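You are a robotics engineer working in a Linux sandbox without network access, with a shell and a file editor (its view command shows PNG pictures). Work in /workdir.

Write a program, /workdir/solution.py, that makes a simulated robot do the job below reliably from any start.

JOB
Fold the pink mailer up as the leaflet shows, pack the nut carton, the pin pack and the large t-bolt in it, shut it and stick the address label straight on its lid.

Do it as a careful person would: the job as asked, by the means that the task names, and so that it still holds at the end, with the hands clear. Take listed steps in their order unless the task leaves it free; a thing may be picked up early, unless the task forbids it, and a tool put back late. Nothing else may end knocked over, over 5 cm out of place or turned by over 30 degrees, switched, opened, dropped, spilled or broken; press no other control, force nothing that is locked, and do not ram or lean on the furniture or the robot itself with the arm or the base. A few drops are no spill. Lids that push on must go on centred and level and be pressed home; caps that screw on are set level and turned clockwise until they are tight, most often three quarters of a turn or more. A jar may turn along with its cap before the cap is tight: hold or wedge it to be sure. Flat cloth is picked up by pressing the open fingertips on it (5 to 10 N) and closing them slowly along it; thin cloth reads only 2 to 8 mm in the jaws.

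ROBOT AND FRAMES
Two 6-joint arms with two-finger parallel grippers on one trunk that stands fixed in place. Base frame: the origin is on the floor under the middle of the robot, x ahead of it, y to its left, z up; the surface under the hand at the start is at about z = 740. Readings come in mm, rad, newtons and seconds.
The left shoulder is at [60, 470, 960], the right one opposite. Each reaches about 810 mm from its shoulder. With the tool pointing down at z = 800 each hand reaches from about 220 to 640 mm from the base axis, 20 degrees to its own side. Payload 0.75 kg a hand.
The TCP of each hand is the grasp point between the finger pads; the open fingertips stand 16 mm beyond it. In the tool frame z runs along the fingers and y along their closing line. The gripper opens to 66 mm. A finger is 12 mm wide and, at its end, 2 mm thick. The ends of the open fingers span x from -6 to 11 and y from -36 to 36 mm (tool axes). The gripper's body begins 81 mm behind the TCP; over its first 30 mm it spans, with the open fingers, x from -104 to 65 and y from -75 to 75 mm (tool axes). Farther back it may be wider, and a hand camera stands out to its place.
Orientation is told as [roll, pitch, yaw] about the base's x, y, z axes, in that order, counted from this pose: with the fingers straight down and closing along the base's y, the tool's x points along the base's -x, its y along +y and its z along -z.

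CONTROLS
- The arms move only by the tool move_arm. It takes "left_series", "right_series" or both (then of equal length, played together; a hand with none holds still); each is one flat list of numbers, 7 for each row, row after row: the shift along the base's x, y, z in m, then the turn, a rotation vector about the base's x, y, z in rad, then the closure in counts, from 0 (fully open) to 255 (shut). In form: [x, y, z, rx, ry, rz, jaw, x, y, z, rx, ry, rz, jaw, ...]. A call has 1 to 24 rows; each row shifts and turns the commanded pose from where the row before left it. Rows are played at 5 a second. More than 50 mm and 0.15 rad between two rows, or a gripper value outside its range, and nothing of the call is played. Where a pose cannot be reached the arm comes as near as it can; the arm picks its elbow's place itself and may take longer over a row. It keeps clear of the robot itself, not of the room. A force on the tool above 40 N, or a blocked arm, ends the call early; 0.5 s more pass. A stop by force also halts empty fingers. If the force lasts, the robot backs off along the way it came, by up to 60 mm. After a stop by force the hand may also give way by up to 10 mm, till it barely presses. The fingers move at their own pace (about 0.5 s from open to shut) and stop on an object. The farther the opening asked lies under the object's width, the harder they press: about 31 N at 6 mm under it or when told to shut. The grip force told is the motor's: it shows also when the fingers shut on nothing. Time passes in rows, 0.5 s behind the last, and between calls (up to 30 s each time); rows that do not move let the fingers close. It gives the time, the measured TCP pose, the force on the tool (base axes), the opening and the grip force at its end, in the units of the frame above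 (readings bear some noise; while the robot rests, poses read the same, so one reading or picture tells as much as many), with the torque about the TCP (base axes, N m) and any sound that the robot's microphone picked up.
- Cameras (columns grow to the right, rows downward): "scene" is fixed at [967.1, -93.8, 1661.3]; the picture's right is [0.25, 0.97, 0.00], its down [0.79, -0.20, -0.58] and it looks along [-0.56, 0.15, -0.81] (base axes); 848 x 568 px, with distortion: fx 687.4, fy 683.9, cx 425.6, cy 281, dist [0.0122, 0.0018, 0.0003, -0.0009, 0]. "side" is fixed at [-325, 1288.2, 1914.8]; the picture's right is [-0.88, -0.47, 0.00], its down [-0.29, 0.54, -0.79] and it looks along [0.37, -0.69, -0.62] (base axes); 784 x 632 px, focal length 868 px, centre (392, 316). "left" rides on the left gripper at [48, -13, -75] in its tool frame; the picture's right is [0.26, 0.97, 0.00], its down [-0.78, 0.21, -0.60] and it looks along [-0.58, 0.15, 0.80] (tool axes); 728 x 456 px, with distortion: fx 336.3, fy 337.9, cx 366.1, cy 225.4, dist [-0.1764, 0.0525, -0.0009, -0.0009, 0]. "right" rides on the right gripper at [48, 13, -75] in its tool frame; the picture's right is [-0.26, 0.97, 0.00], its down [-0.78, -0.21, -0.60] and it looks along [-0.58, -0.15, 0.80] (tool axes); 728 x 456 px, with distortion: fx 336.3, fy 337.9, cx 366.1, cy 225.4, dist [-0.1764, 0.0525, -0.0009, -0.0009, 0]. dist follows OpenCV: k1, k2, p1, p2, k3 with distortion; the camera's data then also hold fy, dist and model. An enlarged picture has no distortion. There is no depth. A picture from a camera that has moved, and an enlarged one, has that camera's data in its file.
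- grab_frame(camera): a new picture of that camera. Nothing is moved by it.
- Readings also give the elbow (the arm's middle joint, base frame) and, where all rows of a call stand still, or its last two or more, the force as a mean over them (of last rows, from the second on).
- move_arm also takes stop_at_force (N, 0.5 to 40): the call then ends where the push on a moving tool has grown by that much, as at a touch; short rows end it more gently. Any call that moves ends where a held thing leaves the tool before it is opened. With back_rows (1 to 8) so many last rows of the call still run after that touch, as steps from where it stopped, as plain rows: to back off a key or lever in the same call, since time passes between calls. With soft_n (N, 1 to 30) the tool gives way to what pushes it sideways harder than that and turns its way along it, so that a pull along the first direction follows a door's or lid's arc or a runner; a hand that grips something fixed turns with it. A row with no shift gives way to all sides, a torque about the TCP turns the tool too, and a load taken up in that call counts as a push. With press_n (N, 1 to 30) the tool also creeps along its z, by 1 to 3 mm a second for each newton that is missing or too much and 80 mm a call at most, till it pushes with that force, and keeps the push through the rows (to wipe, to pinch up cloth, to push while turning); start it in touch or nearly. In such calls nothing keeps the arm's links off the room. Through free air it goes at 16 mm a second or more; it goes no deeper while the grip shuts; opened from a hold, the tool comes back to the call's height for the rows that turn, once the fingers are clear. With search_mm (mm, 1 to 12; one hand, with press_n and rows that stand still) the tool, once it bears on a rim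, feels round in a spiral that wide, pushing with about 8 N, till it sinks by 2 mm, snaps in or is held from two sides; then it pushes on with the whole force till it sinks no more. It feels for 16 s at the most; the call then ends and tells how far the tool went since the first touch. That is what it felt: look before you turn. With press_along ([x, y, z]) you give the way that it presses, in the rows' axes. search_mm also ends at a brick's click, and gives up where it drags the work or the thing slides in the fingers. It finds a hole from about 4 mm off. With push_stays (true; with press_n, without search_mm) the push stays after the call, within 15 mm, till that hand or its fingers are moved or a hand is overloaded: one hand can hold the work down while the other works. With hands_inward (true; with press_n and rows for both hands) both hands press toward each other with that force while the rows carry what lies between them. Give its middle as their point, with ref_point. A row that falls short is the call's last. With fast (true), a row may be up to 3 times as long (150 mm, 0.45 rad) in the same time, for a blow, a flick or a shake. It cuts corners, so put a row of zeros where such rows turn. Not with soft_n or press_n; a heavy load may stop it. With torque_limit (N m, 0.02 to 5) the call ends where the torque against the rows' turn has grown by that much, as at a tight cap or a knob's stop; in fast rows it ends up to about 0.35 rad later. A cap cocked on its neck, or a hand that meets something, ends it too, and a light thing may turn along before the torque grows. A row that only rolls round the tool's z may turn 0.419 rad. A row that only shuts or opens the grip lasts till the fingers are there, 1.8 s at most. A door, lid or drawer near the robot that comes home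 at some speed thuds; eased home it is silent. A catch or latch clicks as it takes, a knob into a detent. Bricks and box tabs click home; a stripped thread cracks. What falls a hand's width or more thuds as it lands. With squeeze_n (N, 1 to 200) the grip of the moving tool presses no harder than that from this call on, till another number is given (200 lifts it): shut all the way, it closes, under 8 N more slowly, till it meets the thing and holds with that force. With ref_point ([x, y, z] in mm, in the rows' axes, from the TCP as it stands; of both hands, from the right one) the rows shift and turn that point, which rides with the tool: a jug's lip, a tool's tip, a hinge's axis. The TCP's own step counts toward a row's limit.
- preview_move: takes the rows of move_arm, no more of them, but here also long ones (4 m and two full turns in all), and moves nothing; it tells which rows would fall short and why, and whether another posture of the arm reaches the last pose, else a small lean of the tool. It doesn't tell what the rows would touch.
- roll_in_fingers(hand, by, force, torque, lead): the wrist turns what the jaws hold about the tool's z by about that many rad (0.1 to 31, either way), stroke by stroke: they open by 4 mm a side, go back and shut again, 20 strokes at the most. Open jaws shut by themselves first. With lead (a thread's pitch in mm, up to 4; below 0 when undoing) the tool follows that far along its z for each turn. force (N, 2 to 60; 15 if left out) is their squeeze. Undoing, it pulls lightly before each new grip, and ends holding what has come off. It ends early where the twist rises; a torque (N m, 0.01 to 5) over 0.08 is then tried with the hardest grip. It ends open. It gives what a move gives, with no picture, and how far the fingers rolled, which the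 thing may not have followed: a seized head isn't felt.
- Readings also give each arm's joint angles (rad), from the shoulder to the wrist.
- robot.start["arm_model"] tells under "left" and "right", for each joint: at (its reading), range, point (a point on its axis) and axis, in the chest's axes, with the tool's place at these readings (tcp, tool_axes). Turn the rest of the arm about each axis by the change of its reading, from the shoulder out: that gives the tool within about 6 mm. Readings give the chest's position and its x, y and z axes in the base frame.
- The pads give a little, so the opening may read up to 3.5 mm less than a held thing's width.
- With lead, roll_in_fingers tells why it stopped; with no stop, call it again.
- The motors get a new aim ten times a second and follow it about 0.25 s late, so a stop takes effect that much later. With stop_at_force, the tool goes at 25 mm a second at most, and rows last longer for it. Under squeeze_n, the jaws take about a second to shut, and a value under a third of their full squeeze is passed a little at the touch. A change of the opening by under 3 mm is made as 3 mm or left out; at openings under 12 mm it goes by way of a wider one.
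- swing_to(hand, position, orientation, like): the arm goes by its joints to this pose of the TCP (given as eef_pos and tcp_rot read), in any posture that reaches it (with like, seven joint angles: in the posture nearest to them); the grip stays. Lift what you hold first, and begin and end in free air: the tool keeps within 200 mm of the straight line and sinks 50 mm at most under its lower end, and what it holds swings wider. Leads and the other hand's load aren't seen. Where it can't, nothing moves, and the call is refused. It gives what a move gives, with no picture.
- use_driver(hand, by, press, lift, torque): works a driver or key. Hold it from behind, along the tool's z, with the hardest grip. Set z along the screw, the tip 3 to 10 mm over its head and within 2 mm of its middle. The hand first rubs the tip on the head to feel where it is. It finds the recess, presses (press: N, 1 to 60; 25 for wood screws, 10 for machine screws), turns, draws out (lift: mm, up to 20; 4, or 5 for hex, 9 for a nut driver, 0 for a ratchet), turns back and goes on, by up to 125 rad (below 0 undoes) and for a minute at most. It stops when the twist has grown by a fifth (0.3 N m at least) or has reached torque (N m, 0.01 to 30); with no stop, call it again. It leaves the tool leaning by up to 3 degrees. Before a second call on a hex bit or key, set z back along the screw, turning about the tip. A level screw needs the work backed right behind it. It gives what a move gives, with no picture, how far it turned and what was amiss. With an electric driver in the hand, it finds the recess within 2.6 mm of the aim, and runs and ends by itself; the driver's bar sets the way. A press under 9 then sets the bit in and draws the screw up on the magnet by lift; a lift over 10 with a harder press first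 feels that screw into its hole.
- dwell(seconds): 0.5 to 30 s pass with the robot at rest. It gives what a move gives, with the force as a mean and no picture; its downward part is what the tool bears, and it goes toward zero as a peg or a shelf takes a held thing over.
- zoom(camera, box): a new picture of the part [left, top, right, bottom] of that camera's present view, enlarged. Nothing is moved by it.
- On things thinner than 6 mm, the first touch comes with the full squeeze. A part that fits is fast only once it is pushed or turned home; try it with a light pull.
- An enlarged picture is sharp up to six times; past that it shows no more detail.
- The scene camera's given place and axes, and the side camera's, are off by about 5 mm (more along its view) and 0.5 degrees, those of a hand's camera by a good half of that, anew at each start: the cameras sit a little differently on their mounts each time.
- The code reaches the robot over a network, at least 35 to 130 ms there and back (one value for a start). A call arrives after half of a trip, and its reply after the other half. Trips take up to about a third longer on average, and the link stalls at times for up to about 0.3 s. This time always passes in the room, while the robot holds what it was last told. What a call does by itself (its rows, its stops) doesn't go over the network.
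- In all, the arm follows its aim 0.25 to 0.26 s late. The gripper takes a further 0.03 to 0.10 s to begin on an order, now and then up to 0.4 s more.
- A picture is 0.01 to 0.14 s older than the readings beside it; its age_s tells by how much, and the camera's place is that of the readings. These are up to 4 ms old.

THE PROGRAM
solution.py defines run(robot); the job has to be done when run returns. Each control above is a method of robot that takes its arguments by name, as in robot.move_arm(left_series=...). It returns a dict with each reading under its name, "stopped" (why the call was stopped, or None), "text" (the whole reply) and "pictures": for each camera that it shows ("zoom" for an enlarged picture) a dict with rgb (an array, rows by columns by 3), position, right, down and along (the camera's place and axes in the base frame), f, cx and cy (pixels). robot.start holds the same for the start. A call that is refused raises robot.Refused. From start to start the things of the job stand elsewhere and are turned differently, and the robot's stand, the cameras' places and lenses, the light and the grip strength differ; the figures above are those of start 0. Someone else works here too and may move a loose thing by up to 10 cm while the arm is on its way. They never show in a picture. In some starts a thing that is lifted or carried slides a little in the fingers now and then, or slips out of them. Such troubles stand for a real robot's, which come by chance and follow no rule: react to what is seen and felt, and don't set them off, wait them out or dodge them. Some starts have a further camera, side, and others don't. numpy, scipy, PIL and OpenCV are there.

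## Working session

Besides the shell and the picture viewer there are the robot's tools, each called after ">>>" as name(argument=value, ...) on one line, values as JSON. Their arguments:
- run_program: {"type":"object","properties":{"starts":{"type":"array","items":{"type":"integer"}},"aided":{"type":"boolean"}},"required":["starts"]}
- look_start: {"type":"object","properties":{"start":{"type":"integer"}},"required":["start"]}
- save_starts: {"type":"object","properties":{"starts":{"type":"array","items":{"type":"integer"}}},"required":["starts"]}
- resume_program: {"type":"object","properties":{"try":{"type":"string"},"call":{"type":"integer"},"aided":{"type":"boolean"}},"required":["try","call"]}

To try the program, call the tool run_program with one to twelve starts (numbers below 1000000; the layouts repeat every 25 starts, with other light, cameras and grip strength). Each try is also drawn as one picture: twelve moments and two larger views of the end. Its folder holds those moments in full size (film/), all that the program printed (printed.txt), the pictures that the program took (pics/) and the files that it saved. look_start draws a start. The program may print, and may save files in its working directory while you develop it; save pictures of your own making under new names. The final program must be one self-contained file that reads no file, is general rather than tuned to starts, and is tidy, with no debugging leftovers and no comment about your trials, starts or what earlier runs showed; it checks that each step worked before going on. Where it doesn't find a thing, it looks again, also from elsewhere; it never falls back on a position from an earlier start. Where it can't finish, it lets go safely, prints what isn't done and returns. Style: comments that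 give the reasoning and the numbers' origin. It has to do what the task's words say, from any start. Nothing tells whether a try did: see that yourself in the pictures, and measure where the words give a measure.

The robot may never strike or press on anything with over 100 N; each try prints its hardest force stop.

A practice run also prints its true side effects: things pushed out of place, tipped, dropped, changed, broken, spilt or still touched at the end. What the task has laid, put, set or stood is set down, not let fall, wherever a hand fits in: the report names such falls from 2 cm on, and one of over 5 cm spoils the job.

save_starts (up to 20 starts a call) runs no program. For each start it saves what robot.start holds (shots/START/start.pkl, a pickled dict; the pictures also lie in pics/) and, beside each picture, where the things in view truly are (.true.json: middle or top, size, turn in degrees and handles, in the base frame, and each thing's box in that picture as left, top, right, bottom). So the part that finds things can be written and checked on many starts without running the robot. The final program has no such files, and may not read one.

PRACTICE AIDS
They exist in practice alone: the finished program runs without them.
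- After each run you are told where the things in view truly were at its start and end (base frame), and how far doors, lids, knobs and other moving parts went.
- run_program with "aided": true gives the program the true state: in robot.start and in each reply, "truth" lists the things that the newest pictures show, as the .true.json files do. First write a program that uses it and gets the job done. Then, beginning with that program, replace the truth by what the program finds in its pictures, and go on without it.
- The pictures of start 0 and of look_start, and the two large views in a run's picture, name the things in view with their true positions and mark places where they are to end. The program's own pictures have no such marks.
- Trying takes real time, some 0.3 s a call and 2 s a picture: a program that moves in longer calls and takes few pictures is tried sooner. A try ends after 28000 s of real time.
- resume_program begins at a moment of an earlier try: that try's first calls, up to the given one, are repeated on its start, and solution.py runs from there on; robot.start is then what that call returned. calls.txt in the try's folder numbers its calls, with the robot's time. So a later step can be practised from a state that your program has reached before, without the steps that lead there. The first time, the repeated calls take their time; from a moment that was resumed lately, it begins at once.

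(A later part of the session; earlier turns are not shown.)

```bash
cd /workdir; ls; wc -l src/*.py; cat build.sh
```

```text
__pycache__
an1.py
an2.py
an20.py
an3.py
an30.py
an31.py
an4.py
an5.py
an6.py
an7.py
an8.py
an9.py
base.py
build.sh
cal.pkl
cal1.pkl
cal1.py
cal2.py
cal3.py
cp0_cal.pkl
e1.py
e10.py
e11.py
e12.py
e13.py
e14.py
e15.py
e16.py
e17.py
e18.py
e19.py
e2.py
e20.py
e21.py
e22.py
e23.py
e24.py
e25.py
e26.py
e27.py
e28.py
e29.py
e3.py
e30.py
e31.py
e32.py
e33.py
e4.py
e40.py
e5.py
e50.py
e6.py
e7.py
e8.py
e9.py
ed.py
feas.py
hp.py
hp2.py
last.sh
lib.py
maps.py
mock.py
model.py
montage.py
mos.py
ov.py
pics
room.py
rooms.pkl
runs
seq.py
shots
showmaps.py
solution.py
src
src_0500
src_059
src_060
src_1140
st.py
start0
summ.py
summ2.py
sv.sh
t1.py
t10.py
t2.py
t3.py
t5.py
t6.py
t7.py
t8.py
t9.py
t_box.py
t_fit.py
t_lab.py
t_lab2.py
t_ld.py
t_rough.py
t_steel.py
t_sv.py
t_tab.py
t_things.py
top.py
v
vv.py
vw.py
w1.py
why.py
   196 src/a_geom.py
   225 src/b_rig.py
   121 src/c_flat.py
    95 src/d_mailer.py
   162 src/d_see.py
   246 src/e_plan.py
   205 src/e_things.py
   233 src/e_view.py
   591 src/f_fold.py
   252 src/g_pack.py
   138 src/h_label.py
   236 src/i_main.py
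   142 src/z_dev.py
  2842 total
#!/bin/bash
# build.sh 'python code setting DEV' [TRY CALL]
cd /workdir; cat src/[a-y]_*.py src/z_dev.py > solution.py
if [ -n "$3" ]; then python3 -c "
import base64,sys,pickle,glob,zlib
S=pickle.load(open(glob.glob('runs/$2*/states.pkl')[0],'rb'))
if $3 not in S: print('have',sorted(S),file=sys.stderr)
print('import base64,zlib\nSTATE=pickle.loads(zlib.decompress(base64.b64decode(%r)))'%base64.b64encode(zlib.compress(S[$3])))" >> solution.py
else echo "STATE=None" >> solution.py; fi
echo "$1" >> solution.py; python3 -m py_compile solution.py; python3 -m pyflakes solution.py 2>/dev/null | grep -i "undefined"
```

```bash
cd /workdir; cat src/a_geom.py src/b_rig.py
```

```text
import copy
import functools
import re

import cv2
import numpy as np
from scipy.optimize import least_squares, minimize
from scipy.spatial.distance import cdist
from scipy.spatial.transform import Rotation

# ---------------------------------------------------------------------------------------------
# Geometry. Lengths are in mm and angles in rad. A pose is a pair (point, 3 x 3 matrix of axes).
# ---------------------------------------------------------------------------------------------
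TABLE = 740.0
UP = np.array([0.0, 0.0, 1.0])
DOWN_TOOL = np.diag([-1.0, 1.0, -1.0])
SIDE = {'left': 1, 'right': -1}
rad = np.radians


def vec(*x):
    return np.array(x, float)


def cross(a, b):
    return vec(a[1] * b[2] - a[2] * b[1], a[2] * b[0] - a[0] * b[2], a[0] * b[1] - a[1] * b[0])


def unit(v):
    return np.asarray(v, float) / np.linalg.norm(v)


def turn(w):
    return cv2.Rodrigues(np.asarray(w, float))[0]


def turn_of(axes):
    return Rotation.from_matrix(axes).as_rotvec()


def about_x(a):
    c, s = np.cos(a), np.sin(a)
    return np.array([[1, 0, 0], [0, c, -s], [0, s, c]])


def about_y(a):
    c, s = np.cos(a), np.sin(a)
    return np.array([[c, 0, s], [0, 1, 0], [-s, 0, c]])


def about_z(a):
    c, s = np.cos(a), np.sin(a)
    return np.array([[c, -s, 0], [s, c, 0], [0, 0, 1]])


def tool_axes(along, closing):
    """Axes of a tool whose fingers point `along` and close as nearly along `closing` as they can."""
    z = unit(along)
    y = unit(np.asarray(closing, float) - z * np.dot(closing, z))
    return np.array([cross(y, z), y, z]).T


def wrap(a):
    return (a + np.pi) % (2 * np.pi) - np.pi


# Link lengths and joint ranges are those of robot.start["arm_model"], without its idle third joint.
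UPPER_ARM, ELBOW_SET, FOREARM, HAND = 300.0, 60.0, 300.0, 199.7
TIP = vec(5.5, 0, 16.3)
# The robot does not lead its wrist through the straight position, so the wrist stays bent one way.
JOINT_MIN = vec(-3.054, -1.815, 0.33, -3.054, 0.14, -3.054)
JOINT_MAX = vec(3.054, 1.222, 3.107, 3.054, 2.199, 3.054)


def shoulder(hand):
    return vec(60, 470 * SIDE[hand], 960)


def chain(hand, q):
    """Elbow, wrist, TCP, tool axes and the joints' axes at the joint angles q."""
    g = -SIDE[hand]
    a0 = about_z(g * q[0])
    a1 = a0 @ about_y(q[1])
    a2 = a1 @ about_y(q[2])
    a3 = a2 @ about_z(g * q[3])
    a4 = a3 @ about_y(q[4])
    a5 = a4 @ about_z(g * q[5])
    elbow = shoulder(hand) + a1 @ vec(ELBOW_SET, 0, UPPER_ARM)
    wrist = elbow + a2[:, 2] * FOREARM
    tcp = wrist + a5[:, 2] * HAND
    return elbow, wrist, tcp, a5, [g * UP, a1[:, 1], a2[:, 1], g * a3[:, 2], a4[:, 1], g * a5[:, 2]]


def jacobian(hand, q):
    elbow, wrist, tcp, _, spin = chain(hand, q)
    lever = tcp - np.array([shoulder(hand)] * 2 + [elbow] + [wrist] * 3)
    return np.hstack([np.cross(spin, lever), spin]).T


def forward(hand, q):
    return chain(hand, q)[2:4]


def inverse(hand, tcp, axes, near=None):
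    """Joint angles with the elbow up, or None out of reach. The rolls go on from the angles `near`."""
    g = -SIDE[hand]
    d = tcp - axes[:, 2] * HAND - shoulder(hand)
    upper, set_angle = np.hypot(ELBOW_SET, UPPER_ARM), np.arctan2(ELBOW_SET, UPPER_ARM)
    c = (d @ d - upper ** 2 - FOREARM ** 2) / (2 * upper * FOREARM)
    if abs(c) > 1:
        return None
    bend, bearing = np.arccos(c), np.arctan2(d[1], d[0])
    q1 = (np.arctan2(np.hypot(d[0], d[1]), d[2]) - set_angle
          - np.arctan2(FOREARM * np.sin(bend), upper + FOREARM * np.cos(bend)))
    q2 = bend + set_angle
    m = (about_z(bearing) @ about_y(q1 + q2)).T @ axes
    q = vec(g * bearing, q1, q2, g * np.arctan2(m[1, 2], m[0, 2]),
            np.arccos(np.clip(m[2, 2], -1, 1)), g * np.arctan2(m[2, 1], -m[2, 0]))
    if near is not None:
        q[3:] = near[3:] + wrap(q[3:] - near[3:])
    return q


class Camera:
    """A picture with the place, axes (as columns: right, down, along) and lens of its camera."""

    def __init__(self, picture, place=None, axes=None):
        self.picture = picture
        self.rgb = picture['rgb']
        self.place = np.array(picture['position'], float) if place is None else place
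        self.axes = np.column_stack([picture[k] for k in ('right', 'down', 'along')]) if axes is None else axes
        self.focal = vec(picture['f'], picture.get('fy', picture['f']))
        self.centre = vec(picture['cx'], picture['cy'])
        self.dist = np.array(picture.get('dist', np.zeros(5)), float)
        self.matrix = np.vstack([np.column_stack([np.diag(self.focal), self.centre]), UP])

    def at(self, place, axes):
        return Camera(self.picture, place, axes)

    def nudged(self, x):
        return self.at(self.place + x[:3], turn(x[3:6]) @ self.axes)

    def plain(self):
        """The same view without the distortion of the lens."""
        if not self.dist.any():
            return self
        picture = dict(self.picture, rgb=cv2.undistort(self.rgb, self.matrix, self.dist), dist=np.zeros(5))
        return Camera(picture, self.place, self.axes)

    def project(self, points):
        p = (np.asarray(points, float) - self.place) @ self.axes
        depth = np.maximum(p[..., 2], 1e-3)
        x, y = p[..., 0] / depth, p[..., 1] / depth
        k1, k2, p1, p2, k3 = self.dist
        r2 = x * x + y * y
        k = 1 + r2 * (k1 + r2 * (k2 + r2 * k3))
        bent = np.stack([x * k + 2 * p1 * x * y + p2 * (r2 + 2 * x * x),
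                         y * k + p1 * (r2 + 2 * y * y) + 2 * p2 * x * y], -1)
        return bent * self.focal + self.centre

    def shows(self, points, margin=4):
        p = (np.asarray(points, float) - self.place) @ self.axes
        px = self.project(points)
        size = vec(self.rgb.shape[1], self.rgb.shape[0])
        # Beyond 60 degrees off the axis the lens formula no longer holds.
        return ((p[..., 2] > 20) & (np.hypot(p[..., 0], p[..., 1]) < 1.75 * p[..., 2])
                & (px >= margin).all(-1) & (px < size - 1 - margin).all(-1))

    def unhidden(self):
        """1 for each pixel that shows more than the hand's own fingers, else 0."""
        free = (self.rgb.max(2) > 0).astype(np.uint8)
        for finger in self.picture.get('fingers', ()):
            cv2.fillConvexPoly(free, convex(self.project(finger)), 0, shift=4)
        return free

    def rays(self, pixels):
        stop = (cv2.TERM_CRITERIA_COUNT, 20, 0)
        xy = cv2.undistortPointsIter(np.asarray(pixels, float).reshape(-1, 1, 2), self.matrix, self.dist, None, None, stop)
        return np.column_stack([xy[:, 0], np.ones(len(xy))]) @ self.axes.T

    def on_level(self, pixels, z):
        rays = self.rays(pixels)
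        return self.place + rays * ((z - self.place[2]) / rays[:, 2])[:, None]


def convex(pixels):
    """The hull of the pixels as OpenCV wants it for drawing to a sixteenth of a pixel."""
    return cv2.convexHull(np.round(16 * pixels.clip(-3000, 3000)).astype(np.int32))


def sample(image, pixels):
    """Values of a float image at an (n, m, 2) array of pixel places; NaN outside."""
    p = np.clip(pixels, -9, 9999).astype(np.float32)
    return cv2.remap(image, p[..., 0], p[..., 1], cv2.INTER_LINEAR,
                     borderMode=cv2.BORDER_CONSTANT, borderValue=(np.nan,) * 4)


# ---------------------------------------------------------------------------------------------
# The arms. All poses from here on are true poses of the point between the fingertips.
# ---------------------------------------------------------------------------------------------
class Trouble(Exception):
    """A step cannot be done or did not work."""


PLAY = vec(4, 13, 11, 2, 4, 4) / 1000
STIFFNESS = vec(82, 235, 275, 50, 125, 12) * 1000
OPEN, SHUT = 0, 255
NO_LOAD = np.zeros((0, 3))


def jaw_for(opening):
    return float(np.clip(255 * (1 - opening / 66), 0, 255))


class Way:
    """A waypoint: fingertip place, tool axes, jaw order, and the force and the torque about that
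    place (N mm) that the hand is to exert."""

    def __init__(self, tip=None, axes=None, jaw=None, push=(0, 0, 0), twist=(0, 0, 0)):
        self.tip, self.axes, self.jaw = tip, axes, jaw
        self.push, self.twist = vec(*push), vec(*twist)


class Arm:
    def __init__(self, hand, reply):
        self.hand = hand
        self.offsets, self.shift, self.mount = np.zeros(6), np.zeros(3), np.zeros(6)
        self.play, self.eye, self.load = PLAY.copy(), None, NO_LOAD
        self.read(reply)
        self.aim = self.q.copy()
        self.drag = np.zeros(6)
        self.goal = Way(*self.pose(), OPEN)
        self.lookout = self.end = self.q

    def read(self, reply):
        hand = self.hand
        self.tcp = np.array(reply[hand + '_eef_pos'], float)
        self.tcp_axes = Rotation.from_euler('xyz', reply[hand + '_tcp_rot']).as_matrix() @ DOWN_TOOL
        self.q = np.delete(np.array(reply[hand + '_joint angles'], float), 2)
        self.opening = reply[hand + '_opening']
        self.force = np.array(reply.get(hand + '_mean force', reply[hand + '_contact_force']), float)
        self.torque = np.array(reply[hand + '_torque'], float)

    def pose(self, q=None):
        tcp, axes = forward(self.hand, (self.q if q is None else q) + self.offsets)
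        return tcp + self.shift + axes @ TIP, axes

    def joints_for(self, tip, axes, near=None):
        q = inverse(self.hand, tip - self.shift - axes @ TIP, axes, near)
        return None if q is None else q - self.offsets

    def true_camera(self, camera, state=None):
        q, tcp, tcp_axes = state or (self.q, self.tcp, self.tcp_axes)
        tip, axes = self.pose(q)
        seat = tcp_axes.T @ (camera.place - tcp) - TIP + self.mount[:3]
        picture = dict(camera.picture, fingers=finger_solids(Way(tip, axes, jaw_for(self.opening))))
        return Camera(picture, tip + axes @ seat, axes @ turn(self.mount[3:]) @ tcp_axes.T @ camera.axes)

    def rows(self, ways):
        """Rows of move_arm that lead through the waypoints, one each."""
        rows, at = [], self.q.copy()
        # An arm that has come to rest beyond a limit has to get back from there.
        low, high = np.minimum(JOINT_MIN, at - 0.03), np.maximum(JOINT_MAX, at + 0.03)
        for way in ways:
            q = self.joints_for(way.tip, way.axes, at)
            if q is None or (q < low).any() or (q > high).any():
                raise Trouble(f'the {self.hand} hand does not reach {np.round(way.tip)}')
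            self.drag = np.clip(self.drag + (q - at) / 0.002, -1, 1)
            at = q
            wrench = np.r_[way.push, way.twist + cross(way.axes @ TIP, way.push)]
            load = jacobian(self.hand, q).T @ wrench / STIFFNESS
            aim = q + self.drag * self.play + load
            (p0, a0), (p1, a1) = forward(self.hand, self.aim), forward(self.hand, aim)
            rows.append(np.r_[(p1 - p0) / 1000, turn_of(a1 @ a0.T), way.jaw])
            self.aim, self.end = aim, q
        return np.array(rows)

    def stop(self):
        """After a stop the robot aims at where it is."""
        self.aim, self.drag, self.goal = self.q.copy(), np.zeros(6), Way(*self.pose(), self.goal.jaw)

    def learn_aim(self):
        seen = self.q + self.drag * self.play
        self.aim += 0.6 * (np.abs(self.drag) > 0.99) * (seen - self.aim)


def between(a, b, t):
    return Way(a.tip + (b.tip - a.tip) * t, turn(turn_of(b.axes @ a.axes.T) * t) @ a.axes, b.jaw,
               a.push + (b.push - a.push) * t, a.twist + (b.twist - a.twist) * t)


class Rig:
    real = True

    def __init__(self, robot):
        self.robot = robot
        self.arms = {hand: Arm(hand, robot.start) for hand in SIDE}
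        self.room, self.clicks, self.cost, self.limit = Room({}), 0, 0.0, HOPELESS

    def __getitem__(self, hand):
        return self.arms[hand]

    def take(self, reply):
        for arm in self.arms.values():
            arm.read(reply)
        self.clicks += sum(line.count('click') for line in reply['text'].splitlines() if line.startswith('heard'))
        return reply

    def move(self, paths, step=25.0, free=True, rest=0, **options):
        paths = {h: list(p) if isinstance(p, (list, tuple)) else [p] for h, p in paths.items()}
        dense = {h: [] for h in paths}
        last = {h: self[h].goal for h in paths}
        for i in range(max(map(len, paths.values()))):
            ends, count = {}, 1
            for h, path in paths.items():
                a, b = last[h], path[min(i, len(path) - 1)]
                ends[h] = b = Way(a.tip if b.tip is None else np.asarray(b.tip, float),
                                  a.axes if b.axes is None else b.axes, a.jaw if b.jaw is None else b.jaw,
                                  b.push, b.twist)
                count = max(count, np.linalg.norm(b.tip - a.tip) / step,
                            np.linalg.norm(turn_of(b.axes @ a.axes.T)) / min(0.135, step / 120))
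            count = int(np.ceil(count - 1e-6))
            for h in paths:
                dense[h] += [between(last[h], ends[h], (k + 1) / count) for k in range(count)]
            last = ends
        dense = {h: ways + ways[-1:] * rest for h, ways in dense.items()}
        while dense:
            done = self.play({h: self[h].rows(ways) for h, ways in dense.items()}, options)
            dense = {h: ways[done:] for h, ways in dense.items() if ways[done:]}
        for h in paths:
            self[h].goal = last[h]
            if free:
                self[h].learn_aim()

    def play(self, rows, options):
        """Plays the rows and tells how many of them are done."""
        # A row may hold 50 mm and 0.15 rad; the allowance for friction can push one over that.
        parts = np.ceil(np.max([np.maximum(np.linalg.norm(r[:, :3], axis=1) / 0.049, np.linalg.norm(r[:, 3:6], axis=1) / 0.149)
                                for r in rows.values()], 0)).clip(1).astype(int)
        for r in rows.values():
            r[:, :6] /= parts[:, None]
        rows, count = {h: r.repeat(parts, 0) for h, r in rows.items()}, parts.sum()
        for i in range(0, count, 24):
            series = {h + '_series': np.concatenate(r[i:i + 24]).tolist() for h, r in rows.items()}
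            borne = {h: arm.force[2] for h, arm in self.arms.items()}
            reply = self.take(self.robot.move_arm(**series, **options))
            failure = reply['stopped'] or ('out of reach' in reply['text'] and 'a row fell short')
            if failure:
                for h in rows:
                    self[h].stop()
                # A stop also takes the push off a hand that holds the mailer down. It is put back on.
                for h, arm in self.arms.items():
                    if reply['stopped'] and (goal := arm.goal).push.any() and arm.force[2] < borne[h] / 2:
                        arm.stop()
                        self.move({h: Way(push=goal.push, twist=goal.twist)}, free=False, rest=1)
                # The robot takes card that gives way between the fingers for a thing that is lost.
                lost = re.search(r'row (\d+).*held thing left', failure)
                if lost and not any(len(self[h].load) for h in rows):
                    return np.searchsorted(parts.cumsum(), i + int(lost[1]) - 1, 'right')
                raise Trouble(f'a move was stopped: {failure}')
        return len(parts)

    def wait(self, seconds):
        self.take(self.robot.dwell(seconds=seconds))

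    def check(self, condition, complaint):
        if not condition:
            raise Trouble(complaint)

    def settle(self, hands, within=1.0, tries=3):
        for _ in range(tries):
            off = [h for h in hands if np.linalg.norm(self[h].pose()[0] - self[h].goal.tip) > within]
            if not off:
                return
            self.move({h: Way() for h in off}, rest=1)

    def look(self, name):
        camera = Camera(self.robot.grab_frame(camera=name)['pictures'][name])
        if name not in SIDE:
            return camera
        arm = self[name]
        arm.eye = camera.at(arm.tcp_axes.T @ (camera.place - arm.tcp), arm.tcp_axes.T @ camera.axes)
        return arm.true_camera(camera)

    def look_at(self, hand, points):
        """A picture from a hand that is enlarged to hold just the points."""
        arm = self[hand]
        if arm.eye is None:
            self.look(hand)
        camera = arm.true_camera(arm.eye.at(arm.tcp + arm.tcp_axes @ arm.eye.place, arm.tcp_axes @ arm.eye.axes))
        size = vec(*camera.rgb.shape[1::-1])
        pixels = camera.project(points[camera.shows(points, -150)]).clip(0, size)
        low, high = (pixels.min(0), pixels.max(0)) if len(pixels) else (0 * size, size)
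        extent = size * np.clip(((high - low + 16) / size).max(), 1 / 6, 1)
        corner = np.clip((low + high - extent) / 2, 0, size - extent)
        box = [int(x) for x in np.r_[corner, corner + extent]]
        return arm.true_camera(Camera(self.robot.zoom(camera=hand, box=box)['pictures']['zoom']))


class Rehearsal(Rig):
    """A rig that only pretends to move, to find out whether a step can be done and at what cost."""
    real = False

    def __init__(self, rig, frame, limit):
        self.arms = {hand: copy.copy(arm) for hand, arm in rig.arms.items()}
        self.room, self.clicks, self.cost, self.limit = rig.room, 0, 0.0, limit
        set_lookouts(self, frame)
        for arm in self.arms.values():
            arm.q = arm.lookout
            arm.stop()

    def play(self, rows, options):
        for hand in rows:
            self[hand].q = self[hand].end
        self.clicks += 2
        return len(rows[hand])

    def settle(self, *arguments):
        pass

    wait = check = settle
```

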